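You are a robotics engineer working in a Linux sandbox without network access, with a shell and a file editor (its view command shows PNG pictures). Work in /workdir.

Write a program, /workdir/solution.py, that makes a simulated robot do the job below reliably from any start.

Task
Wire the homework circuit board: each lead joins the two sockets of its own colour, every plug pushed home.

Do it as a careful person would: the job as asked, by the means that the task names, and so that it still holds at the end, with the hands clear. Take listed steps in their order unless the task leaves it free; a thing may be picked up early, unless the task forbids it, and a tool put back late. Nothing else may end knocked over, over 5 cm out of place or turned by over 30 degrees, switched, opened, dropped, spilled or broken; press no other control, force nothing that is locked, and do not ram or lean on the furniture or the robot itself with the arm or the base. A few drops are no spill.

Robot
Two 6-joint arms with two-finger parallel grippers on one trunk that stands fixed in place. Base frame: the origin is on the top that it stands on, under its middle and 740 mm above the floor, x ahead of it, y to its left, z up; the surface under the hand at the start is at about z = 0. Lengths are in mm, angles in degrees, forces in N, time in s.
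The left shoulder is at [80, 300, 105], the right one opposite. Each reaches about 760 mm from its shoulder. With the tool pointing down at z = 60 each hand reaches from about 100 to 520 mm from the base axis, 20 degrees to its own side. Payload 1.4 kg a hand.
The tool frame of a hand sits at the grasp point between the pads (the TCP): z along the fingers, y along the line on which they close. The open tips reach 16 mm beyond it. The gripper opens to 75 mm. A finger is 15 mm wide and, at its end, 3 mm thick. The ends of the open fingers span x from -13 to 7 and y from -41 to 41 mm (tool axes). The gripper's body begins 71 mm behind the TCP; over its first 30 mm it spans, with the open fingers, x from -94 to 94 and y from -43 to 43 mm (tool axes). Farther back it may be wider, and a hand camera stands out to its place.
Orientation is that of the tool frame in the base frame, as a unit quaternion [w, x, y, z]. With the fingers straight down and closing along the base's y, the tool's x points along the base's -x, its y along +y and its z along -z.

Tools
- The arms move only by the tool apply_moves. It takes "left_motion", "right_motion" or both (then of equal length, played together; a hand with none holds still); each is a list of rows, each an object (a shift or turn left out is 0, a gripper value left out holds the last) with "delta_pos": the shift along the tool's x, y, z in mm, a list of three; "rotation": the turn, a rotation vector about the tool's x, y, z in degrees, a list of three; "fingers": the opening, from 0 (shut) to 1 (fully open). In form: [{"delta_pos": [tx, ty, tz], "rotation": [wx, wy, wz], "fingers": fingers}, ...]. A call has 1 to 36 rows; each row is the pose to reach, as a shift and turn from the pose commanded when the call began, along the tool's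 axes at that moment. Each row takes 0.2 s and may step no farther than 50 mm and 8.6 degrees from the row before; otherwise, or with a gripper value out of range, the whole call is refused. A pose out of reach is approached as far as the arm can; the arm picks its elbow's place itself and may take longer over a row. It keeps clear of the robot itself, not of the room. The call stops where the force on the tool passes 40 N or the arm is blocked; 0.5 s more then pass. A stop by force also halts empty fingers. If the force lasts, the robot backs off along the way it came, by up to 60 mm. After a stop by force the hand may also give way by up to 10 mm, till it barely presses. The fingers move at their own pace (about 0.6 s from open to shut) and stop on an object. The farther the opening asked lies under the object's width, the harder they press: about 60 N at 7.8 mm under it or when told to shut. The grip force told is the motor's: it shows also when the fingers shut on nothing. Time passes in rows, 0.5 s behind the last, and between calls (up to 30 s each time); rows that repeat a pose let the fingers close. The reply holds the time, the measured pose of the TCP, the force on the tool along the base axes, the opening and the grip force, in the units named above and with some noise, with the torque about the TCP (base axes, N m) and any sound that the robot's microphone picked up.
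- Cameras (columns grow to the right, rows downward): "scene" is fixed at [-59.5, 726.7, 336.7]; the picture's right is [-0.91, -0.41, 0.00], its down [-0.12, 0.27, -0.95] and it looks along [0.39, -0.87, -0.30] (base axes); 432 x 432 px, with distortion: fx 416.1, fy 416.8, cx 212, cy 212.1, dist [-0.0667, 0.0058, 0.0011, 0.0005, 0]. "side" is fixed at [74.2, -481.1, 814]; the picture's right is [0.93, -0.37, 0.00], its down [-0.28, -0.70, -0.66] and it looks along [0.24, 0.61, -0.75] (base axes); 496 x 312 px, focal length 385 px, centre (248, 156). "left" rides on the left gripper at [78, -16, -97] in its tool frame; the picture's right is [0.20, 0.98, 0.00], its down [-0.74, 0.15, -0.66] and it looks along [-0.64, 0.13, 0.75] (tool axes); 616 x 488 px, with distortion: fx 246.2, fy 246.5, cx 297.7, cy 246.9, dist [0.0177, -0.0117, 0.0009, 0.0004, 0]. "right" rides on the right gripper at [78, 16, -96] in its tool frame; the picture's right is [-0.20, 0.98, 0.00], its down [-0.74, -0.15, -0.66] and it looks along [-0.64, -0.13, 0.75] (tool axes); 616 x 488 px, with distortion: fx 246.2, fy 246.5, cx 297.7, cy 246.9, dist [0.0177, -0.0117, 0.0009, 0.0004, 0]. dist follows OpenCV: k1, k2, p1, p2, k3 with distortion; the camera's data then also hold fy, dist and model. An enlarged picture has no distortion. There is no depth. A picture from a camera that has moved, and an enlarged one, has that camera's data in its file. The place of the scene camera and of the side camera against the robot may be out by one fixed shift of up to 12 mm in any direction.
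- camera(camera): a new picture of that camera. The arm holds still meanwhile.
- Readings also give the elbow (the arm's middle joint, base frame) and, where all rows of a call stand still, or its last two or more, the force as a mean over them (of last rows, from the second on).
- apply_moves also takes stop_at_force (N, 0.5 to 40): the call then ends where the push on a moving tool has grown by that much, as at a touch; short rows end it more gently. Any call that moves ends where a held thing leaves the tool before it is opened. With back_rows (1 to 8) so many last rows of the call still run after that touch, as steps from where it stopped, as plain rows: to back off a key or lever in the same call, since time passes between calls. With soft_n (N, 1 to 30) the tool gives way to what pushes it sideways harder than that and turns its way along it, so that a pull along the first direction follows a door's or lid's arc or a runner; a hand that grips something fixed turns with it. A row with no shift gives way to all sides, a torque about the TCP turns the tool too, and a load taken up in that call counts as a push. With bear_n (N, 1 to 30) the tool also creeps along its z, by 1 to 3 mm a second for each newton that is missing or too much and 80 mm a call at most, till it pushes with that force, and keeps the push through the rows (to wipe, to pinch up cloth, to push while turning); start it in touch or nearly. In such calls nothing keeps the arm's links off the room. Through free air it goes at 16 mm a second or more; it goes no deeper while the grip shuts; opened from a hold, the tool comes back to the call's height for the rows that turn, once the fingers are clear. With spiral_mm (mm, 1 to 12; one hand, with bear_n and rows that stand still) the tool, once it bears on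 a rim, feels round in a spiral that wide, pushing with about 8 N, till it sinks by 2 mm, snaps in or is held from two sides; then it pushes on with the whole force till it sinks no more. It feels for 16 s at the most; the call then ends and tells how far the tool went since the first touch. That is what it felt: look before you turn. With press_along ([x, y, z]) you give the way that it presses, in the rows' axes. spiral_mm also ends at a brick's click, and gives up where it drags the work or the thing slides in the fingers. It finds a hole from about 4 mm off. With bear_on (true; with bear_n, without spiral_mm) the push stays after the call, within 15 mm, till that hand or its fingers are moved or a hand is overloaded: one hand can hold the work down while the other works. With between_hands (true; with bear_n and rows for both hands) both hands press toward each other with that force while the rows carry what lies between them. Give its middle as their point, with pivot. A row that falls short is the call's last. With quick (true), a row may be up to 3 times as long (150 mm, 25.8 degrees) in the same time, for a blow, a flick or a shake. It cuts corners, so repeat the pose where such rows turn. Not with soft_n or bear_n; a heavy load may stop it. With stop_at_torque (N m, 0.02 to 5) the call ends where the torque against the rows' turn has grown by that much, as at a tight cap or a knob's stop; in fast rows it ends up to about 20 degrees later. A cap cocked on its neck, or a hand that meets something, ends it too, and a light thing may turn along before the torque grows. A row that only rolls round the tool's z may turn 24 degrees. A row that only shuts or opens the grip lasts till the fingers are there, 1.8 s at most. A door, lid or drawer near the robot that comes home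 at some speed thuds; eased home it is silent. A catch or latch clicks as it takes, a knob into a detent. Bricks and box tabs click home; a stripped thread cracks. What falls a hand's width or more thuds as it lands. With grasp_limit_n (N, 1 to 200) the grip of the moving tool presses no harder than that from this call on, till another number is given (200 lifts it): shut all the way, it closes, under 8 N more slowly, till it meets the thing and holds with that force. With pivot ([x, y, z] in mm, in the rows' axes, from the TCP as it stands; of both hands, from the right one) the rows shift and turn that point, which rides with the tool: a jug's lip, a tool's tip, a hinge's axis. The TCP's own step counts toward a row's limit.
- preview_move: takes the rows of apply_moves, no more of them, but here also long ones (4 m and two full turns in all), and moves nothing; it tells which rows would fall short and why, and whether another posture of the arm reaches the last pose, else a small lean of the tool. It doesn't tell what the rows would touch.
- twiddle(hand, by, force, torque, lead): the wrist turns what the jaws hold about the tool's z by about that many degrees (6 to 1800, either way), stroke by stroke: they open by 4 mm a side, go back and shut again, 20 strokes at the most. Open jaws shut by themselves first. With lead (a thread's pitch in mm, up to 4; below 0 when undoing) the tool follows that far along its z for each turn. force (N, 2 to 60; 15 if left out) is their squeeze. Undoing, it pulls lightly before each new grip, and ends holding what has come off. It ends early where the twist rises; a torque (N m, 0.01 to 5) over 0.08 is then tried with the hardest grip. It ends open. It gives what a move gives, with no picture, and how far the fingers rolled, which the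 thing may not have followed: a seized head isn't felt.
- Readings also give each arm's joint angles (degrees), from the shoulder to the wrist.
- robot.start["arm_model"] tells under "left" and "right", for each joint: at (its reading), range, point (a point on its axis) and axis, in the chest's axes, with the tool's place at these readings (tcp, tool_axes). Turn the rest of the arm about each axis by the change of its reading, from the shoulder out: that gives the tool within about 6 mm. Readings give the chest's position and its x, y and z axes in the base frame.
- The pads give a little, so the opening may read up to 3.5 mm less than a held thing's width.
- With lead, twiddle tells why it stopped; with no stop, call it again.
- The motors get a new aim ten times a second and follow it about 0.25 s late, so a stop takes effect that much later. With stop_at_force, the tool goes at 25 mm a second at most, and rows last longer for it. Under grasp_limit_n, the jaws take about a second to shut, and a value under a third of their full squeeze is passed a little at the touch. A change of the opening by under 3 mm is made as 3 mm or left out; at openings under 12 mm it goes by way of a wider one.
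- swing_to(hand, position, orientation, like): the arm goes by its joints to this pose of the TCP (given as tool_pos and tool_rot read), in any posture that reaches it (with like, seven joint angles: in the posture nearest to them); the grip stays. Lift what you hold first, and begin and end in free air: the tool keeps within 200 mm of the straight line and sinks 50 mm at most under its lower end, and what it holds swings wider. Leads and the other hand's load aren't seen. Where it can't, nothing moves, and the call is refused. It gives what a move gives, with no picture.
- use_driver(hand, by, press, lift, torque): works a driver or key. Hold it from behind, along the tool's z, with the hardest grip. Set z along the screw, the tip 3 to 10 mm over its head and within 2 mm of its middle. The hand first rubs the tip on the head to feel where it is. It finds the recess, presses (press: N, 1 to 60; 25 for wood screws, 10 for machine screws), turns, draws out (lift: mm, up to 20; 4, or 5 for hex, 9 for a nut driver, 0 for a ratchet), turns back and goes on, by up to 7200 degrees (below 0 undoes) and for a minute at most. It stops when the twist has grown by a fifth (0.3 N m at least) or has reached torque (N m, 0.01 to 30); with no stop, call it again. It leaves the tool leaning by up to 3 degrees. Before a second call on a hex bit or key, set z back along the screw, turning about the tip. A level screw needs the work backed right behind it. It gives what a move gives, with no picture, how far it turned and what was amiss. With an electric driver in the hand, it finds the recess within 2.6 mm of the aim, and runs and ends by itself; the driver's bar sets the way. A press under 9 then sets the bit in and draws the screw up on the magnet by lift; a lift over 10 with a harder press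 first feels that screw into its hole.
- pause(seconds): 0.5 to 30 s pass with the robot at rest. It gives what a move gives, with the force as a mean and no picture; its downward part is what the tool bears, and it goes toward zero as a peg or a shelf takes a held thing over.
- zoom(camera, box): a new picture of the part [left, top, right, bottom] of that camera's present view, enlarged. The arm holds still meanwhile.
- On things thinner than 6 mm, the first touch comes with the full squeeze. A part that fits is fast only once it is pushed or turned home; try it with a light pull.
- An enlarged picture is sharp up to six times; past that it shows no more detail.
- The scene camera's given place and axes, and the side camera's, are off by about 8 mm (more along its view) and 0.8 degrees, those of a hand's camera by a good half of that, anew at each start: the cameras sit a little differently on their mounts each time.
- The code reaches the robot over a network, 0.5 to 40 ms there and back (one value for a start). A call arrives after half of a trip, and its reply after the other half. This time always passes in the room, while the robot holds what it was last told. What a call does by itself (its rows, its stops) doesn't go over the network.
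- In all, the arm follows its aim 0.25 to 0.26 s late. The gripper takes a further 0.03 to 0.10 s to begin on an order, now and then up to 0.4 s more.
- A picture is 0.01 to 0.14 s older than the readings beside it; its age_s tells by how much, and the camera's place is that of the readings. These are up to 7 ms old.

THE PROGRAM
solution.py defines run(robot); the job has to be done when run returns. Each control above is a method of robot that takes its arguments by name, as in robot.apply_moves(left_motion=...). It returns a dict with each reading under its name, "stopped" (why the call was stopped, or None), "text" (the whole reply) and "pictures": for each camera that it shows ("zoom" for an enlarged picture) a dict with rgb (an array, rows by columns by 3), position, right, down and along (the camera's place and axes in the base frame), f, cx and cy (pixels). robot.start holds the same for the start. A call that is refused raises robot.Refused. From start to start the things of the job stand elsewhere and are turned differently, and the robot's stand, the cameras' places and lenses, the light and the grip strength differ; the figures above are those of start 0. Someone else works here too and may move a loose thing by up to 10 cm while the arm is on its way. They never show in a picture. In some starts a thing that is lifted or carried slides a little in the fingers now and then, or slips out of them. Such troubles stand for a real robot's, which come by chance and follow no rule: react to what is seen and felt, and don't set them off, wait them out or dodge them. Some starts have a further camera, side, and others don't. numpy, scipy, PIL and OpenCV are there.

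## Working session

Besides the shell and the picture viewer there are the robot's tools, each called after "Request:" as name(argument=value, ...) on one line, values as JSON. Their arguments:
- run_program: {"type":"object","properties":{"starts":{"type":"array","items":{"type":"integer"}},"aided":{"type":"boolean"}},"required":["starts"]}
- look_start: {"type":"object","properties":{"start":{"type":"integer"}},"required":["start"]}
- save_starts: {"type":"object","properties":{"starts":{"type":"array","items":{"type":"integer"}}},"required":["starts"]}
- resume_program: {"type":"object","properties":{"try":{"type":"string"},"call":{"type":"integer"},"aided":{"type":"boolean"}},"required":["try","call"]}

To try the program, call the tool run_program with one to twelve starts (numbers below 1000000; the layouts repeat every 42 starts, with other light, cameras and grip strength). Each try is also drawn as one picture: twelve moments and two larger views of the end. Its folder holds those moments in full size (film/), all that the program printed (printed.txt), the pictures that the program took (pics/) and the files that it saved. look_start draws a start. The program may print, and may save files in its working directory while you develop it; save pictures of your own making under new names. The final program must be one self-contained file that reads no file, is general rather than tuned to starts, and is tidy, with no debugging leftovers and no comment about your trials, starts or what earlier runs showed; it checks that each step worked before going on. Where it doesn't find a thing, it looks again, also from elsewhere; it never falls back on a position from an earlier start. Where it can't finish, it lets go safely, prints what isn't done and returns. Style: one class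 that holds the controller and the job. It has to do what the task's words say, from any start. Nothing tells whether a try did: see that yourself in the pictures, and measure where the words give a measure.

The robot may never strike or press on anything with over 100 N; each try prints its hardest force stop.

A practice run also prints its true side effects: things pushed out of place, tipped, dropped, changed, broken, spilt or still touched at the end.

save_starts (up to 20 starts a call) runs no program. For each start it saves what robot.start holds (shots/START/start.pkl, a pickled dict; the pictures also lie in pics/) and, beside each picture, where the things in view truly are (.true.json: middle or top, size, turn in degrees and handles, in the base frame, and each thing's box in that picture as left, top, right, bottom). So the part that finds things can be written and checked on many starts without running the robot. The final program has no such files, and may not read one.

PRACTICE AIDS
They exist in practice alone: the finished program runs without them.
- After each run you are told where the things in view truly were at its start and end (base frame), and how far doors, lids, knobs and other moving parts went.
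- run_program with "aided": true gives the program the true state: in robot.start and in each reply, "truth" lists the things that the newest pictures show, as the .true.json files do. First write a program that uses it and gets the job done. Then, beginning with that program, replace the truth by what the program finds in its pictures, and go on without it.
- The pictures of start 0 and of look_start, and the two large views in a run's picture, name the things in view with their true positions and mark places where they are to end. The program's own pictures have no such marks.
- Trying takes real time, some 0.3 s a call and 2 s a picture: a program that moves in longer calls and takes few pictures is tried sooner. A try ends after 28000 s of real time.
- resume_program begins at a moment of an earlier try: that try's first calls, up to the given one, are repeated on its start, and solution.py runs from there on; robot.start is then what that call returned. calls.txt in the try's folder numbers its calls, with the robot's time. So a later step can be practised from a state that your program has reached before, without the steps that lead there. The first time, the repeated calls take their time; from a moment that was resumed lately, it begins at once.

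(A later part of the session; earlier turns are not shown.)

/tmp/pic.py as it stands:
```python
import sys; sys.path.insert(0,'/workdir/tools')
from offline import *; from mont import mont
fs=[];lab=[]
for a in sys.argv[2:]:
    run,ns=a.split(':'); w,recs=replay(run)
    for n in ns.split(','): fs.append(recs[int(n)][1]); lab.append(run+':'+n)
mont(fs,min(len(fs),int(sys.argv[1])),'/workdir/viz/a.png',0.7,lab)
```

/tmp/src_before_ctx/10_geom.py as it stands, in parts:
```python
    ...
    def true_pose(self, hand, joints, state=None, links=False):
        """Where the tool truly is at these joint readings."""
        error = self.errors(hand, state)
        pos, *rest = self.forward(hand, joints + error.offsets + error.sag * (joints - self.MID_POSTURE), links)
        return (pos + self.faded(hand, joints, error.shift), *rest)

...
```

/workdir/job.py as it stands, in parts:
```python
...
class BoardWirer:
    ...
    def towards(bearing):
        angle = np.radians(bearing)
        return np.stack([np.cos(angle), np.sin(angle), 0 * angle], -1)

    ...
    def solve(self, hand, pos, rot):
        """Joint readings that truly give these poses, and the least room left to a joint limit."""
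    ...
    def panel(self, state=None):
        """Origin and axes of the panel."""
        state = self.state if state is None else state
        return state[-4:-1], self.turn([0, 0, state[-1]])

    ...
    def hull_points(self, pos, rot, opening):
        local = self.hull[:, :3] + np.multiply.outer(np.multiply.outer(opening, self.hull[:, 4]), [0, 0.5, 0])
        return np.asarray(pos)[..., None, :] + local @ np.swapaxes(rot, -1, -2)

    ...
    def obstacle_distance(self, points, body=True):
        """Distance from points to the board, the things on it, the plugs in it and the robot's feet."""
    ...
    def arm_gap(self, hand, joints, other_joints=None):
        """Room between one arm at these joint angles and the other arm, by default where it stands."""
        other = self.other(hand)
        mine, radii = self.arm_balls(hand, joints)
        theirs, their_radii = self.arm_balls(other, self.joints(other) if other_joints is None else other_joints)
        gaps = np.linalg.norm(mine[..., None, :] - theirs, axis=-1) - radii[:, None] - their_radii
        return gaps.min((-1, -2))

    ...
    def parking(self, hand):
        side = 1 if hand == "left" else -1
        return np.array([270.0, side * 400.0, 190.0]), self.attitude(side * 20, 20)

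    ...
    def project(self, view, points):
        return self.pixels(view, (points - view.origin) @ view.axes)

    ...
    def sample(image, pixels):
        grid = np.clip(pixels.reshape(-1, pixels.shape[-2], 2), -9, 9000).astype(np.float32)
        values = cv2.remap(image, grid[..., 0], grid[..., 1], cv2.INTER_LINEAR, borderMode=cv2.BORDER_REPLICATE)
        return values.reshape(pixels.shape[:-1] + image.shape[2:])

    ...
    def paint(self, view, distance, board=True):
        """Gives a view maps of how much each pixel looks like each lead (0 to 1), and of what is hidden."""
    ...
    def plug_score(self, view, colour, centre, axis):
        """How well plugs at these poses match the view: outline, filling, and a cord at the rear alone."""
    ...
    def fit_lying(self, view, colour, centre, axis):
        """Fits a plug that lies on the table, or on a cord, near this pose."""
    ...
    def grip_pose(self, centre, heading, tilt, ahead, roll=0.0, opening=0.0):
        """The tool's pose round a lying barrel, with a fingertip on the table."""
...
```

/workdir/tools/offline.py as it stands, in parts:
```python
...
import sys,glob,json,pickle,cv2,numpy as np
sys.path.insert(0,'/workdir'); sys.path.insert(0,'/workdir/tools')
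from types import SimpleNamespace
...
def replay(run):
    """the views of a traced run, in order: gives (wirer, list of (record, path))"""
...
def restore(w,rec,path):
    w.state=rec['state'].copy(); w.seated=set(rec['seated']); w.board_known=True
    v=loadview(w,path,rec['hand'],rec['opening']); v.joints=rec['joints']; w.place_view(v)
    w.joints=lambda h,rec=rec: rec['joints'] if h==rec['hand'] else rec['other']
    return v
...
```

View /workdir/viz/a.png

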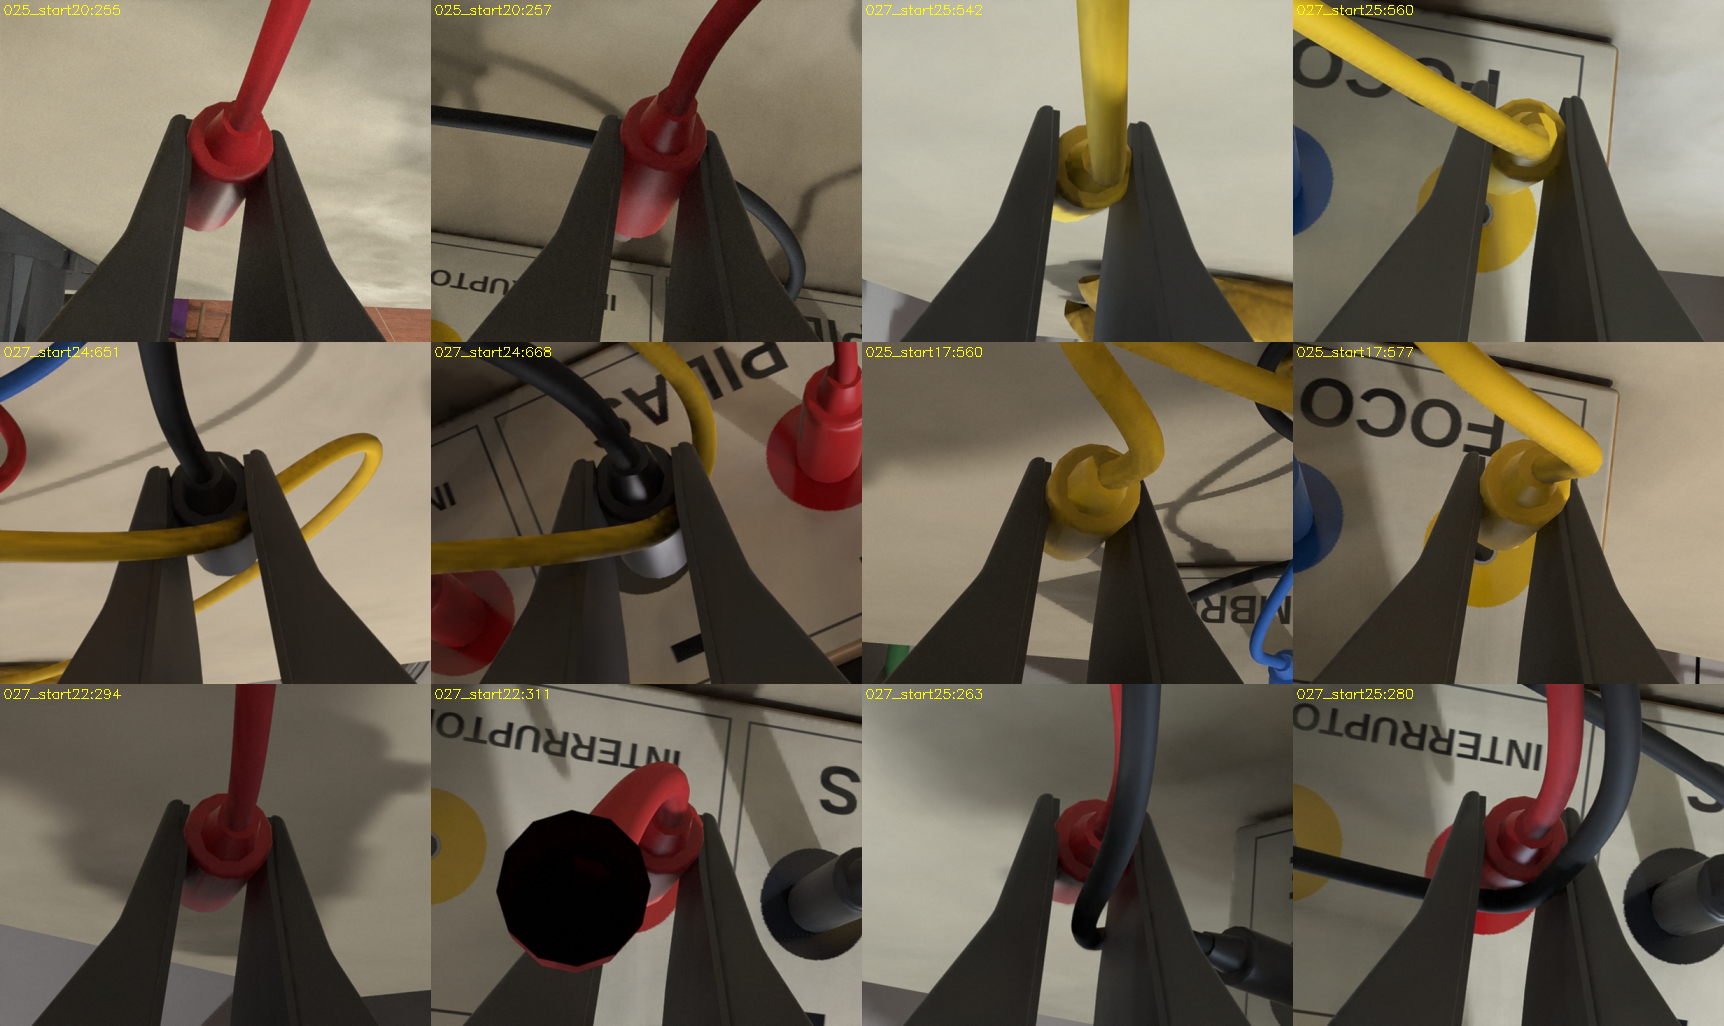

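```bash
cd /workdir && awk -F'[][ ]' '$2>=25 && $2<=60' runs/027_start29/trace.txt | cut -c1-220; echo; awk -F'[][ ]' '$2>=295 && $2<=320' runs/027_start28/trace.txt | cut -c1-200; echo;  awk -F'[][ ]' '$2>=25 && $2<=175' runs/027_start24/trace.txt | grep -v "tip \|socket moved\|held change" | cut -c1-200
```

```text
[37 62s] survey right [300. -29. 151.] red(184,-183,165|0.89) red(194,-144,165|0.87) black(290,208,89|1.08) black(332,207,88|1.04)
[40 70s] survey left [325.  89. 153.] blue(241,294,70|1.10) blue(280,278,70|0.99) black(289,209,90|1.20) black(330,208,86|0.94)
[42 73s] survey left [315. 209. 152.] blue(279,278,69|0.96) blue(240,293,69|1.08) black(288,208,90|1.19) black(330,208,89|0.99)
[44 76s] survey left [326. 210. 150.] blue(279,278,69|1.03) blue(240,294,69|1.11) black(288,209,90|1.21) black(330,209,91|1.07)
[45 76s]   inspect black [288. 209.] -> [288.3 209.8   5.9] 90 score 1.24 lead 0.90 sup 1.00 true [289. 208.   6.] 90 tilt 90
[46 76s]   inspect black [330. 209.] -> [330.  209.8   5.8] 90 score 1.25 lead 0.97 sup 1.00 true [330. 208.   6.] 90 tilt 90
[47 76s]   preview left [182. 181.  17.] 56 True
[48 76s]   preview left [184. 118.  16.] 55 True
[49 76s]   preview right [187. 142.  17.] 61 True
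[49 76s] PLAN black [330. 210.] left flip 180.0 skew 0.0 roll 20.0 tilt 2.0 ahead 3.0 open 19.0 cost 3.7 land (array([184., 118.,  16.]), 102)
[51 88s]   inspect black [330. 210.] -> [332.3 207.7   5.6] 90 score 1.18 lead 0.87 sup 1.00 true [330. 208.   6.] 90 tilt 90
[52 90s]     reply stopped in row 4 (left hand): the force on the tool passed its limit at 50 N (the readings are from after the stop); the commanded pose is now the measured one {}
[52 90s] TROUBLE the left hand was stopped in row 4 (left hand): the force on the tool passed its limit at 50 N (the readings are from after the stop); the commanded pose is now the measured one
[53 90s] STEP seated []
[55 94s] survey left [328. 210. 147.] blue(279,278,69|1.01) blue(240,294,69|1.14) black(288,209,89|1.22) black(330,209,91|1.10)
[56 94s]   inspect black [288. 209.] -> [288.2 209.6   5.9] 90 score 1.24 lead 0.90 sup 1.00 true [289. 208.   6.] 90 tilt 90
[57 94s]   inspect black [330. 209.] -> [329.9 209.7   5.7] 90 score 1.23 lead 0.93 sup 1.00 true [330. 208.   6.] 90 tilt 90
[58 94s]   preview left [180. 147.  17.] 48 True
[59 94s]   preview left [185. 150.  17.] 56 True
[59 94s] PLAN black [330. 210.] left flip 180.0 skew 0.0 roll 20.0 tilt -12.0 ahead -0.5 open 19.0 cost 4.0 land (array([185., 150.,  17.]), 102)

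[295 471s]     reply None {'heard': 'snap'}
[295 471s]     tip push_ [16.7  1.3  2.2] axis [ 0.2 -0.4] F [-9. -4.  2.] lag 84
[296 473s]     tip push_ [13.5 -0.9 -0.1] axis [-0.3 -1.3] F [-0. -0. -1.] lag 4
[296 473s]    pushed True snap True at 13 N
[306 489s] CHECK 4 gap 1.0 fit 131 rim 18 true gap 2.0 board [417.1 119.6] -3.0
[306 489s] STEP seated [2, 3, 4, 7]
[308 492s] survey left [255. 288. 147.] yellow(193,209,90|1.29) blue(257,289,97|0.84) blue(357,321,94|0.60)
[309 492s]   inspect blue [257. 289.] -> [257.5 290.5   5.7] 94 score 1.22 lead 1.00 sup 1.00 true [257.3 288.    6. ] 95 tilt 90
[310 492s]   inspect blue [357. 321.] -> [357.6 323.2   5.6] 91 score 1.20 lead 1.00 sup 1.00 true [358. 329.   6.] -90 tilt 90
[310 492s] PLAN blue [258. 291.] right flip 0.0 skew 0.0 roll 0.0 tilt 40.0 ahead 11.2 open 25.0 cost 0.7 land None
[313 506s]     reply stopped in row 11 (right hand): the force on the tool passed its limit at 40 N (the readings are from after the stop); the commanded pose is now the measured one {}
[313 506s] TROUBLE the right hand was stopped in row 11 (right hand): the force on the tool passed its limit at 40 N (the readings are from after the stop); the commanded pose is now the measured one
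[313 506s] STEP seated [2, 3, 4, 7]
[316 513s] survey left [257. 291. 150.] yellow(193,209,90|1.22) blue(357,321,95|0.61) blue(257,289,94|0.87)
[317 513s]   inspect blue [257. 289.] -> [257.3 290.2   5.7] 94 score 1.27 lead 1.00 sup 1.00 true [257.3 288.    6. ] 95 tilt 90
[318 513s]   inspect blue [357. 321.] -> [357.4 322.6   5.7] 91 score 1.23 lead 1.00 sup 1.00 true [358. 329.   6.] -90 tilt 90
[318 513s] PLAN blue [257. 290.] right flip 0.0 skew 0.0 roll 0.0 tilt 40.0 ahead 13.2 open 25.0 cost 1.0 land None

[32 49s] survey left [333.  31. 153.] blue(264,208,89|1.16) black(294,219,87|1.17) black(334,217,85|1.12)
[34 52s] survey left [322. 150. 151.] blue(264,208,90|1.14) blue(222,208,90|0.73) black(294,219,86|1.21) black(334,218,85|1.09)
[36 54s] survey left [320. 272. 150.] blue(263,208,90|1.22) black(293,220,86|1.22) black(333,218,84|1.12)
[38 57s] survey left [331. 215. 151.] blue(264,208,90|1.19) black(293,220,87|1.25) black(334,217,90|1.11)
[39 57s]   inspect black [293. 220.] -> [293.7 220.3   5.7] 87 score 1.23 lead 0.86 sup 1.00 true [292.8 219.    6. ] 87 tilt 90
[40 57s]   inspect black [334. 217.] -> [333.9 218.2   5.7] 87 score 1.27 lead 0.93 sup 1.00 true [332.8 217.    6. ] 87 tilt 90
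[40 57s] PLAN black [334. 218.] left flip 180.0 skew 0.0 roll 20.0 tilt 2.0 ahead 3.0 open 19.0 cost 3.4 land (array([221., 153.,  16.]), 79)
[42 66s]   inspect black [334. 218.] -> [335.1 216.9   5.5] 87 score 1.16 lead 0.74 sup 0.97 true [332.8 217.    6. ] 87 tilt 90
[44 67s]   low look [335.3 215.3   4.2] 87 edge 0.59
[47 70s]   touch left off [0.4 0.6 2.5] F [-1.2, 0.6, 0.4]
[48 72s]   shut 11.0
[49 73s]   picked w 11.0 57.3 held [-1.9 -0.  13.6]
[53 79s]   touch left off [0.3 0.  4.7] F [-0.1, 0.7, -1.4]
[55 81s] STEP seated []
[57 86s] survey left [217. 151. 151.] yellow(194,208,90|1.18) yellow(153,208,90|1.24) red(229,-78,-167|1.23) blue(224,209,94|0.97) blue(263,208,90|0.89) black(287,187,94|0.93)
[58 86s]   inspect black [220. 151.] -> [219.3 158.1   5.7] 118 score 1.01 lead 0.75 sup 1.00 true [217.9 156.5   6. ] 118 tilt 90
[59 86s]   inspect black [287. 187.] -> [287.5 188.9   5.7] 90 score 1.18 lead 0.80 sup 1.00 true [286. 187.   6.] 90 tilt 90
[59 86s] PLAN black [288. 189.] right flip 0.0 skew 0.0 roll 0.0 tilt 35.0 ahead 11.2 open 25.0 cost 0.0 land None
[63 103s]   inspect black [288. 189.] -> [285.1 189.9   5.9] 91 score 1.16 lead 0.62 sup 1.00 true [286. 187.   6.] 90 tilt 90
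[65 104s]   low look [283.8 190.5   5.8] 90 edge 0.67
[68 107s]   touch right off [-0.5  1.7  0.9] F [1.1, 0.1, 1.4]
[72 110s]   touch right off [-0.8 -0.7  0.2] F [-0.3, -0.2, -0.5]
[73 111s]   shut 10.8
[74 112s]   picked w 10.8 57.1 held [-3.4 -0.  15.6]
[78 120s]   push 7 roll 15.0 holder [20. -8. 36.] hd 0 tilt 44 force 32 cost 2.5
[84 128s]   touch left off [ 2.1 -1.4  2.5] F [-2.0, 1.3, -0.9]
[87 133s]   holding [14.9 -7.5 26.4] F [1.4, -3.1, 29.3] turn [ 0.6  1.9 -0.6] 
[98 154s]     reply None {'heard': 'snap'}
[99 156s]    pushed True snap True at 13 N
[109 170s] CHECK 7 gap -1.0 fit 181 rim 20 true gap -0.5 board [366.  149.9] -1.0
[109 170s] STEP seated [7]
[112 178s] survey left [218. 158. 154.] yellow(193,208,87|1.21) yellow(153,208,91|1.25) red(230,-79,-166|1.19) blue(222,209,97|0.94) blue(263,208,90|0.82)
[113 178s]   inspect black [219. 158.] -> None true [199.8 154.    6. ] -87 tilt 90
[115 181s] survey left [250. 244. 153.] yellow(193,209,86|1.28) blue(222,209,97|1.12) blue(263,209,90|1.01)
[117 185s] survey left [244.  37. 149.] yellow(193,208,87|1.25) yellow(153,207,90|1.25) red(239,-119,-167|1.29) red(230,-80,-168|1.28) blue(222,209,96|1.03) blue(263,208,87|0.94)
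[119 188s] survey left [199. 181. 148.] yellow(153,208,90|1.22) yellow(193,208,86|1.15) blue(222,209,98|0.88) blue(263,208,94|0.81)
[122 196s] survey right [225. -93. 151.] red(239,-119,-168|1.15) red(230,-80,-168|1.20)
[125 201s] survey left [297. 349. 149.] blue(262,209,90|1.16)
[128 207s] survey right [ 326. -240.  151.] red(228,-80,-169|1.24) red(237,-119,-169|1.22)
[130 214s] survey right [110. 111.  97.] yellow(154,208,88|1.12) yellow(195,209,86|0.87) red(241,-120,-174|0.91) red(233,-81,-172|0.84)
[132 220s] survey right [ 107. -109.  155.] red(229,-80,-169|0.79) red(237,-120,-167|0.72) blue(264,210,85|0.65) black(79,-207,0|0.62)
[133 220s]   inspect black [  79. -207.] -> [  80.4 -206.2    6.1] -2 score 0.65 lead 0.23 sup 0.65 true [350.    6.1  45. ] -1 tilt 90
[134 220s]   preview left [  78. -201.   18.] 28 True
[135 220s]   preview left [ 151. -127.   16.] 42 True
[136 220s]   preview left [  84. -202.   18.] 24 True
[137 220s]   preview right [  78. -201.   18.] 28 False
[138 220s]   preview right [  76. -202.   20.] 31 False
[139 220s]   preview right [  81. -201.   19.] 29 False
[140 220s]   preview right [  75. -201.   19.] 30 False
[141 220s]   preview right [  79. -201.   21.] 34 False
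[142 220s]   preview right [  74. -203.   20.] 29 False
[143 220s]   preview right [  82. -201.   19.] 28 False
[144 220s]   preview right [  82. -206.   17.] 9 False
[145 220s]   preview right [  73. -201.   19.] 31 False
[146 220s]   preview right [  80. -201.   21.] 34 False
[147 220s]   preview right [  80. -200.   20.] 17 False
[148 220s]   preview right [  82. -206.   17.] 6 False
[149 220s]   preview right [  85. -203.   20.] 33 False
[150 220s]   preview right [  86. -204.   21.] 34 False
[151 220s]   preview right [  84. -202.   18.] 24 False
[152 220s]   preview right [  80. -201.   19.] 21 False
[153 220s]   preview right [  86. -202.   19.] 28 False
[154 220s]   preview right [  87. -203.   20.] 29 False
[155 220s]   preview right [  79. -201.   19.] 17 True
[156 220s]   preview right [ 219. -199.   17.] 59 True
[156 220s] PLAN black [  80. -206.] left flip 0.0 skew 0.0 roll -20.0 tilt 2.0 ahead 3.0 open 19.0 cost 5.6 land (array([ 151., -127.,   16.]), -120)
[160 236s]   inspect black [  80. -206.] -> None true [350.    6.1  45. ] -1 tilt 90
[160 236s] TROUBLE the black plug is not where it was seen
[161 237s] STEP seated [7]
[162 238s]     reply None {'left hand out of reach, approached as far as the arm can': 'row 1 (row 1: the arm would meet the other arm; short by 41.0 mm and 0.0 degrees)'}
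[163 239s]     reply None {'left hand out of reach, approached as far as the arm can': "row 2 (row 2: the arm would meet the robot's body; short by 26.0 mm and 2.0 degrees)"}
[164 242s]     reply None {'right hand out of reach, approached as far as the arm can': 'row 8 (row 8: the arm would meet the other arm; short by 10.0 mm and 2.0 degrees)'}
[165 242s] survey right [ 221. -245.  157.] 
[166 242s]   inspect black [  80. -206.] -> None true [350.    6.1  45. ] -1 tilt 90
[169 251s] survey left [214. 243. 155.] yellow(193,209,86|1.25) yellow(153,209,90|1.29) blue(222,210,96|1.00) blue(263,209,90|0.94)
[171 255s] survey left [243.  44. 126.] yellow(193,207,87|1.24) yellow(153,207,90|1.25) red(239,-120,-167|1.29) red(230,-80,-168|1.29) blue(221,209,96|1.06) blue(263,208,87|0.94)
[173 259s] survey left [197. 177. 150.] yellow(193,208,87|1.16) yellow(153,207,90|1.20) red(240,-120,-165|1.17) red(231,-80,-166|1.26) blue(222,209,97|0.88) blue(263,208,93|0.80)
[175 263s] survey left [225. -88. 100.] red(229,-79,-168|1.18) red(238,-119,-168|1.20) blue(263,209,87|0.91)
```

```bash
cd /workdir && python3 /tmp/pic.py 4 027_start24:112,113,132,133 027_start29:51,55 027_start28:308,316; awk -F'[][ ]' '$2>=318 && $2<=335' runs/027_start28/trace.txt | cut -c1-200; sed -n 305,324p runs/027_start28/calls.txt
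```

```text
[318 513s]   inspect blue [357. 321.] -> [357.4 322.6   5.7] 91 score 1.23 lead 1.00 sup 1.00 true [358. 329.   6.] -90 tilt 90
[318 513s] PLAN blue [257. 290.] right flip 0.0 skew 0.0 roll 0.0 tilt 40.0 ahead 13.2 open 25.0 cost 1.0 land None
[322 527s]   inspect blue [257. 290.] -> [255.3 297.5   6. ] 94 score 1.05 lead 0.52 sup 1.00 true [257.3 288.    6. ] 95 tilt 90
[324 528s]   low look [254.8 292.3   9.5] 93 edge 0.67
[327 531s]   touch right off [-0.7  0.9  0.4] F [-2.7, -8.0, -1.6]
[328 532s]   shut 10.8
[329 534s]   picked w 10.4 57.2 held [-2.3 -0.  15.3]
[330 534s]   held change along -4.1 up 0.1 side 0.6 pitch -0.8 tip 4.1 looks 1
[332 540s]   held change along -0.0 up -0.1 side 0.0 pitch -0.4 tip 0.3 looks 2
[333 540s]   socket moved [ 0.4 -0.  -0.3] vs filtered [ 0.2 -0.  -0.3] lean [-0.  -0.2]
[333 540s]   push 6 roll 30.0 holder [34. -7. 36.] hd -15 tilt 12 force 32 cost 2.7
[335 544s]   socket moved [ 0.2  0.  -0.4] vs filtered [ 0.1  0.  -0.4] lean [ 0.  -0.3]
305 489.2 s camera
306 489.3 s zoom
307 492.4 s apply_moves
308 492.4 s camera
309 493.3 s zoom
310 493.5 s zoom
311 498.2 s apply_moves
312 503.2 s apply_moves
313 505.8 s apply_moves
314 510.8 s apply_moves
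315 512.9 s apply_moves
316 512.9 s camera
317 513.7 s zoom
318 514.0 s zoom
319 518.7 s apply_moves
320 523.7 s apply_moves
321 527.2 s apply_moves
322 527.2 s zoom
323 528.4 s apply_moves
324 528.4 s zoom
```

View /workdir/viz/a.png

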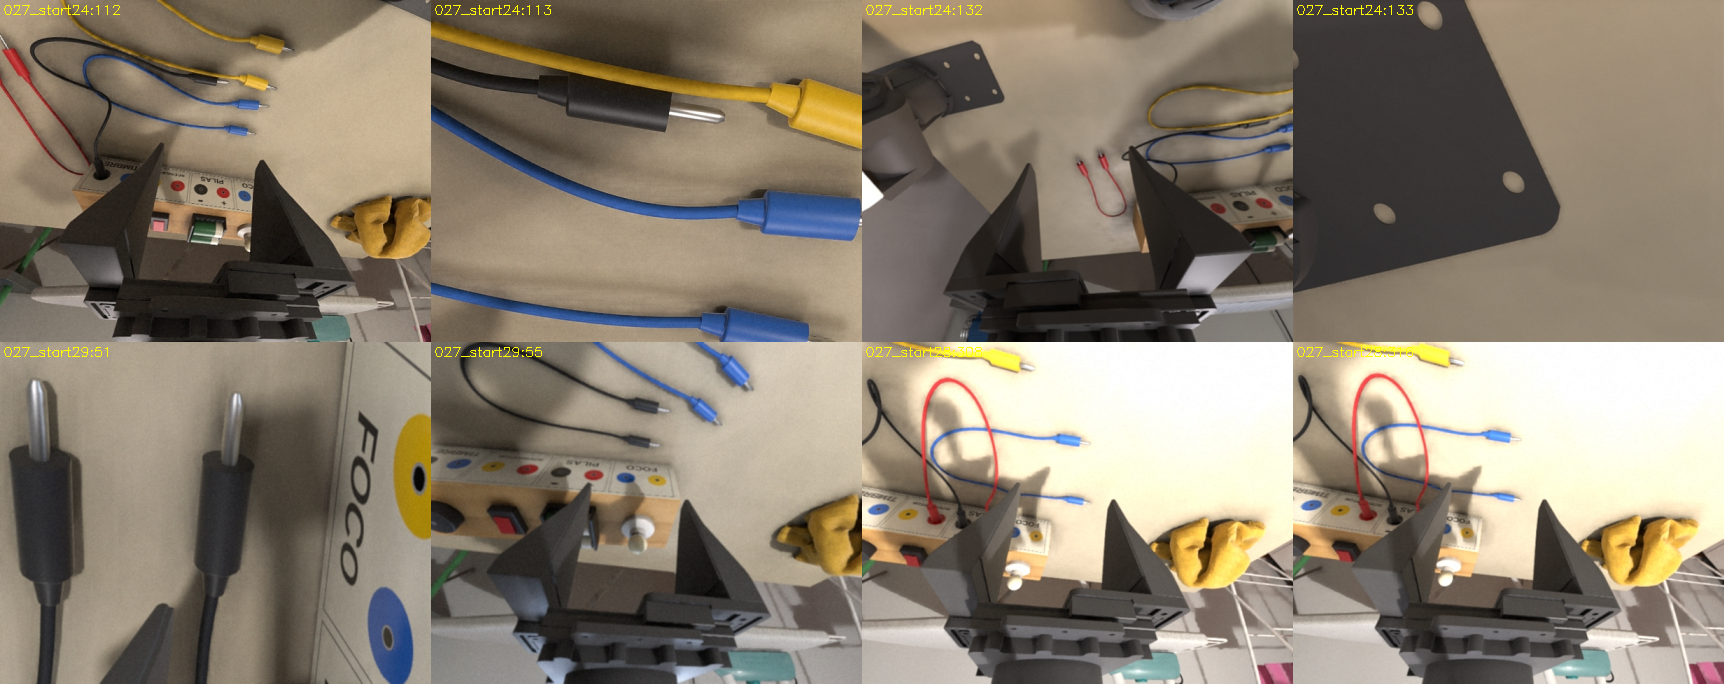

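```bash
cd /workdir && cat > /tmp/c1.py <<'E'
import sys; sys.path.insert(0,'/workdir/tools')
from offline import *
w,recs=replay('027_start24'); print(w.chains['left'].points[:2],w.chains['right'].points[0])
ims=[]
for n in (112,113,119,173):
    v=restore(w,*recs[n]); w.paint(v,v.origin[2] if n!=113 else np.linalg.norm(v.origin-(219,158,6)))
    c=np.array([200.,158,6]); 
    p=w.fit_lying(v,'black',c,w.towards(np.array(93.))); print(n,p.centre,p.support,p.visible,w.plug_score(v,'black',p.centre,p.axis))
    ring = w.project(v, p.centre + 24 * w.towards(np.arange(0.0, 360, 15))); print('   pale',w.sample(v.pale + 0.5 * v.hidden, ring).mean())
    u=w.project(v,c).astype(int); r=int(45*v.lens[0,0]/np.linalg.norm(v.origin-c))
    row=[cv2.resize(cv2.getRectSubPix(np.float32(a),(2*r,2*r),(float(u[0]),float(u[1]))),(300,300)) for a in (v.rgb[...,::-1],np.dstack([v.maps['black']*255]*3),np.dstack([v.maps['yellow']*255]*3))]
    ims.append(np.vstack(row))
cv2.imwrite('/workdir/viz/a.png',np.hstack(ims))
v=restore(w,*recs[133])
for px in ((267,215),(148,3),(3,290)):
    d=v.axes@np.linalg.solve(v.lens,np.r_[np.array(px)/.7,1]); print([v.origin+d*(z-v.origin[2])/d[2] for z in (0,20)])
w,recs=replay('027_start29'); v=restore(w,*recs[51]); print(w.state[-4:],recs[51][0]['board'])
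o,A=w.panel()
for h in (45,30,18,0):
    pos,rot=w.grip_pose(np.array([332.3,207.7,5.6]),np.array(270.),2.,3.,np.array(20.),19.); pos[2]+=h
    for op in (60,19):
        P=w.hull_points(pos,rot,op); d=w.obstacle_distance(P)-w.hull[:,3]; i=d.argmin(); print(h,op,d[i].round(1),w.hull[i],(P[i]-o)@A,w.solve('left',pos,rot))
E
python3 /tmp/c1.py
```

```text
[[ 60.1 300.1  64.1]
 [ 80.1 300.  105. ]] [  60.1 -299.9   64.1]
112 [200.4 158.    6. ] 0.16129032258064516 1.0 (np.float32(0.42911062), np.float32(0.95755094))
   pale 0.8203125
113 [199.1 161.1   6. ] 0.22580645161290322 1.0 (np.float32(0.41181198), np.float32(0.6666667))
   pale 0.83984375
119 [200.7 157.4   6. ] 0.1935483870967742 1.0 (np.float32(0.46413684), np.float32(0.98491526))
   pale 0.7916667
173 [200.9 153.5   6. ] 0.22580645161290322 1.0 (np.float32(0.513964), np.float32(0.99139804))
   pale 0.8385417
[array([  94.5, -202.9,    0. ]), array([  88.4, -194.2,   20. ])]
[array([  41.3, -207.4,    0. ]), array([  39.7, -198.4,   20. ])]
[array([  98.4, -291.8,    0. ]), array([  91.9, -275.8,   20. ])]
[373.8  96.6  43.8   6.4] (array([373.3,  94.8,  44. ]), 6.0)
45 60 -3.0 [ 3.   1.5 13.   2.   1. ] [  1.  117.3  18.1] (array([ 32.4,  -7.2, 129.5,  39.7, 101.6, -62.5]), array(25.5))
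45 19 16.1 [ 3.   1.5 13.   2.   1. ] [-18.1 119.4  11.1] (array([ 32.4,  -7.2, 129.5,  39.7, 101.6, -62.5]), array(25.5))
30 60 -3.0 [ 3.   1.5 13.   2.   1. ] [  1.  117.3   3.1] (array([ 32.4,  -5.8, 132. ,  35.9, 101.6, -62.5]), array(23.))
30 19 16.1 [ 3.   1.5 13.   2.   1. ] [-18.1 119.4  -3.9] (array([ 32.4,  -5.8, 132. ,  35.9, 101.6, -62.5]), array(23.))
18 60 -3.0 [ 3.   1.5 13.   2.   1. ] [  1.  117.3  -8.9] (array([ 32.4,  -4.6, 133.8,  32.8, 101.6, -62.5]), array(21.2))
18 19 15.9 [ -8.  13. -47.  14.   1.] [-28.9 111.7  44.8] (array([ 32.4,  -4.6, 133.8,  32.8, 101.6, -62.5]), array(21.2))
0 60 -4.7 [-62.  22. -45.  12.   1.] [-7.3 54.9 36.7] (array([ 32.4,  -2.4, 136.4,  28. , 101.6, -62.5]), array(18.6))
0 19 13.4 [-82.  30. -55.  12.   1.] [-24.8  37.1  42.5] (array([ 32.4,  -2.4, 136.4,  28. , 101.6, -62.5]), array(18.6))[ WARN:0@1.100] global loadsave.cpp:1063 imwrite_ Unsupported depth image for selected encoder is fallbacked to CV_8U.
```

View /workdir/viz/a.png

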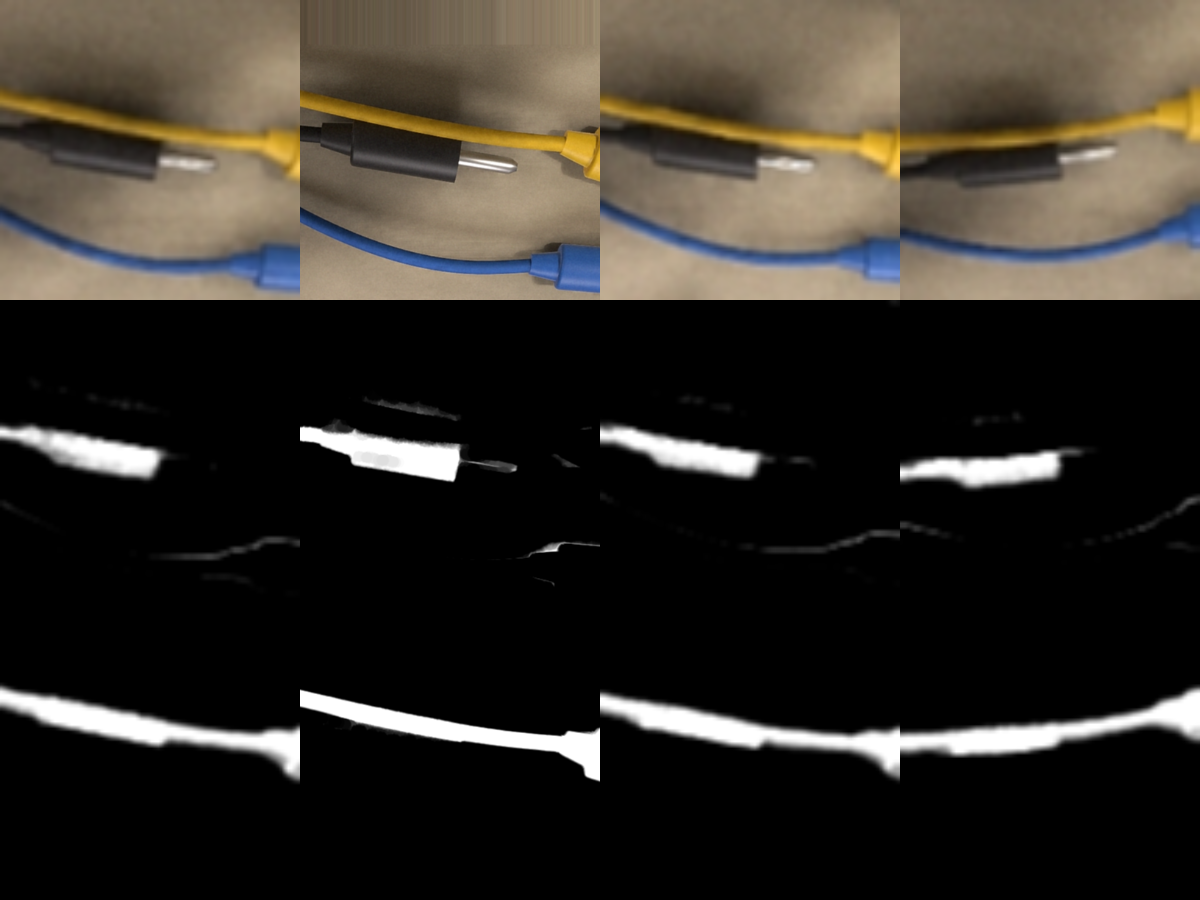

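```bash
cd /workdir && cat src/10_geom.py && cat > /tmp/c2.py <<'E'
import sys; sys.path.insert(0,'/workdir/tools')
from offline import *
w,recs=replay('027_start28'); v=restore(w,*recs[310])
for h in (75,60,45,18,0):
    pos,rot=w.grip_pose(np.array([257.5,290.5,5.6]),np.array(94.),40.,11.2); pos[2]+=h
    q,room=w.solve('right',pos,rot); print(h,q,room,w.true_pose('right',q,links=True)[2].tolist() if h==45 else '',w.arm_gap('right',q,w.solve('left',*w.parking('left'))[0]))
E
python3 /tmp/c2.py
```

```text
    # ------------------------------------------------------------------ geometry

    @staticmethod
    def turn(vector):
        """Rotation matrices from rotation vectors in degrees."""
        return Rotation.from_rotvec(np.radians(vector)).as_matrix()

    @staticmethod
    def turn_vector(matrix):
        return np.degrees(Rotation.from_matrix(matrix).as_rotvec())

    @staticmethod
    def unit(vector):
        return vector / (np.linalg.norm(vector, axis=-1, keepdims=True) + 1e-12)

    @staticmethod
    def bearing(vector):
        return np.degrees(np.arctan2(vector[..., 1], vector[..., 0]))

    @staticmethod
    def towards(bearing):
        angle = np.radians(bearing)
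        return np.stack([np.cos(angle), np.sin(angle), 0 * angle], -1)

    @staticmethod
    def wrap(angle):
        return (angle + 180.0) % 360.0 - 180.0

    @staticmethod
    def attitude(heading, tilt, roll=0.0):
        """Tool axes with the camera looking along the heading, the fingers tilted that way and rolled to its left."""
        angles = np.stack(np.broadcast_arrays(heading, roll, np.negative(tilt)), -1)
        return Rotation.from_euler("ZXY", angles, degrees=True).as_matrix() * (-1.0, 1.0, -1.0)

    @staticmethod
    def combinations(*values):
        return [grid.ravel().astype(float) for grid in np.meshgrid(*values, indexing="ij")]

    @classmethod
    def align(cls, start, goal):
        """The least rotation that takes one unit vector to another."""
        normal = np.cross(start, goal)
        return cls.turn(cls.unit(normal) * np.degrees(np.arctan2(np.linalg.norm(normal), start @ goal)))

    @staticmethod
    def jacobian(function, at, step=1e-3):
        value = function(at)
        return value, np.stack([(function(at + step * e) - value) / step for e in np.eye(len(at))], -1)

    # ------------------------------------------------------------------ arm model

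    def build_chain(self, hand):
        model = self.robot.start["arm_model"][hand]
        chest = np.array(self.robot.start["chest position"])
        axes = self.unit(np.array(model["axis"])[self.JOINTS])
        skews = np.array([np.cross(np.eye(3), axis) for axis in axes])
        points, tcp = np.array(model["point"])[self.JOINTS] + chest, np.array(model["tcp"]) + chest
        return SimpleNamespace(
            at=np.array(model["at"])[self.JOINTS], limits=np.array(model["range"])[self.JOINTS], points=points,
            axes=axes, skews=skews, squares=skews @ skews, tcp=tcp, levers=np.cross(axes, tcp - points),
            tool=Rotation.from_matrix(np.array(model["tool_axes"]).T).as_matrix())

    def forward(self, hand, joints, links=False):
        """Tool poses for joint angles of shape (..., 6); with links, also the joints' places and axes."""
        chain = self.chains[hand]
        angles = np.radians(joints - chain.at)[..., None, None]
        turns = np.eye(3) + np.sin(angles) * chain.skews + (1 - np.cos(angles)) * chain.squares
        rot, shift, places, axes = np.eye(3), np.zeros(np.shape(joints)[:-1] + (3,)), [], []
        for i, point in enumerate(chain.points):
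            places.append(rot @ point + shift)
            rot = rot @ turns[..., i, :, :]
            shift = places[-1] - rot @ point
            axes.append(rot @ chain.axes[i])
        pose = rot @ chain.tcp + shift, rot @ chain.tool
        return pose + (np.stack(places, -2), np.stack(axes, -2)) if links else pose

    def inverse(self, hand, pos, rot, guess=None, rounds=20):
        """Joint angles for tool poses, whatever the limits, and how far they miss the poses."""
        chain = self.chains[hand]
        pos, rot = np.asarray(pos, float), np.asarray(rot, float)
        if guess is None:
            swing = self.bearing(pos + rot @ [-44.0, 0.0, -166.0] - chain.points[0])
            heading = self.bearing(rot[..., 1]) - 90.0
            guess = self.MID_POSTURE + np.zeros(pos.shape[:-1] + (6,))
            guess[..., 0] = swing * np.sign(chain.axes[0, 2])
            guess[..., 5] = self.wrap(heading - swing) * np.sign(chain.axes[5, 2])
        joints = np.array(guess, float)
        for _ in range(rounds):
            now, axes_now, places, axes = self.forward(hand, joints, links=True)
            twist = Rotation.from_matrix(rot @ np.swapaxes(axes_now, -1, -2)).as_rotvec()
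            error = np.concatenate([pos - now, 200 * twist], -1)
            miss = np.linalg.norm(error, axis=-1)
            if miss.max() < 0.005:
                break
            jac = np.concatenate([np.cross(axes, now[..., None, :] - places), 200 * axes], -1)
            step = np.linalg.solve(jac @ np.swapaxes(jac, -1, -2) + 30 * np.eye(6), jac @ error[..., None])
            step = np.degrees(step[..., 0])
            joints += step / np.maximum(1, np.abs(step).max(-1, keepdims=True) / 25)
            joints[..., 2] = np.maximum(joints[..., 2], 12.0)
        return joints, miss

    def errors(self, hand, state=None):
        """The calibrated errors of one arm and its camera. In the start posture the TCP is read about right."""
        block = (self.state if state is None else state)[self.HANDS.index(hand) * self.BLOCK:]
        return SimpleNamespace(offsets=block[:6], camera_shift=block[6:9], camera_turn=block[9:12],
                               sag=np.r_[0, block[12:15], 0, 0] / 50,
                               shift=block[15:18] - np.radians(block[:6]) @ self.chains[hand].levers)

    def faded(self, hand, joints, shift):
        """What is left of an arm's error of place at these postures: it fades where the arm is stretched."""
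        pos, _, places, axes = self.forward(hand, joints, links=True)
        jac = np.concatenate([np.cross(axes, pos[..., None, :] - places), 200 * axes], -1)
        turns = np.linalg.solve(jac @ np.swapaxes(jac, -1, -2) + np.eye(6), jac[..., :3] @ shift[:, None])
        return shift / np.maximum(np.degrees(np.abs(turns).max(-2)) / 9.0, 1.0)

    def true_pose(self, hand, joints, state=None, links=False):
        """Where the tool truly is at these joint readings."""
        error = self.errors(hand, state)
        pos, *rest = self.forward(hand, joints + error.offsets + error.sag * (joints - self.MID_POSTURE), links)
        return (pos + self.faded(hand, joints, error.shift), *rest)

    def solve(self, hand, pos, rot):
        """Joint readings that truly give these poses, and the least room left to a joint limit."""
        error, true = self.errors(hand), None
        shift = error.shift
        for _ in range(5):
            true, miss = self.inverse(hand, pos - shift, rot, true, 20 if true is None else 3)
            joints = (true - error.offsets + error.sag * self.MID_POSTURE) / (1 + error.sag)
            change = self.faded(hand, joints, error.shift) - shift
            shift = shift + 0.8 * change
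            if np.abs(change).max() < 0.2:
                break
        return joints, np.where(miss < 0.5, self.room(hand, joints), -90.0)

    def room(self, hand, joints):
        limits = self.chains[hand].limits
        room = np.minimum(joints - limits[:, 0], limits[:, 1] - joints)
        room[..., 2] = np.minimum(room[..., 2] - 20, (joints[..., 2] - 21) / 2.2)   # the elbow is best half bent
        return room.min(-1)

    def strain(self, hand, joints, force, point):
        """How far past their place the joints must be aimed to exert a force at a point, both in tool axes."""
        pos, rot, places, axes = self.forward(hand, joints, links=True)
        levers = np.cross(axes, (pos + rot @ point)[..., None, :] - places) / 1000
        return np.degrees((levers @ rot @ force[..., None])[..., 0] / self.STIFFNESS)

    def strength(self, hand, joints, direction, point):
        """The force that an arm can exert before it trails its aim so far that it counts as blocked."""
        strain = self.strain(hand, joints, direction, point)
        (pos, rot), (aim, aim_rot) = self.forward(hand, joints), self.forward(hand, joints + strain)
        turn = np.linalg.norm(self.turn_vector(aim_rot @ np.swapaxes(rot, -1, -2)), axis=-1)
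        return 1 / np.max([np.linalg.norm(aim - pos, axis=-1) / 190, np.abs(strain).max(-1) / 28, turn / 45], axis=0)

    def read_pose(self, hand):
        w, x, y, z = self.reading[hand + "_tool_rot"]
        return np.array(self.reading[hand + "_tool_pos"]), Rotation.from_quat([x, y, z, w]).as_matrix()

    def joints(self, hand):
        """The present joint readings, refined by the finer reading of the tool's pose."""
        rough = np.array(self.reading[hand + "_joint angles"])[self.JOINTS]
        return self.inverse(hand, *self.read_pose(hand), rough)[0]

    def pose(self, hand):
        return self.true_pose(hand, self.joints(hand))

    def width(self, hand):
        return self.reading[hand + "_width"]

    def panel(self, state=None):
        """Origin and axes of the panel."""
        state = self.state if state is None else state
        return state[-4:-1], self.turn([0, 0, state[-1]])

    def socket(self, index):
        origin, axes = self.panel()
        return origin + axes @ self.SOCKETS[index]

    def other(self, hand):
        return self.HANDS[1 - self.HANDS.index(hand)]

75 [ 68.4  65.1  16.1  58.9  73.6 -17.5] -90.0  51.17729369675607
60 [ 68.8  59.1  32.   49.3  73.7 -17.3] 4.977491158815965  55.12955755235977
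45 [ 68.8  57.7  38.1  44.5  73.7 -17.3] 7.786718094459685 [[59.9, -299.9, 64.0], [67.24329144675366, -281.2966113106316, 104.9], [149.66789864670324, -71.58483074086672, 242.6172582436547], [241.37430447873834, 161.39829869947334, 272.6606689271835], [269.28986345525664, 232.2724005128165, 237.6046671703586], [256.2122596989945, 225.56595676826407, 186.66146455907113]] 59.55435420306253
18 [ 68.8  57.   45.7  37.7  73.7 -17.3] 11.215940374786316  70.29736724758416
0 [ 68.8  57.2  49.3  33.8  73.7 -17.3] 12.876532119440348  72.67742372192399
```

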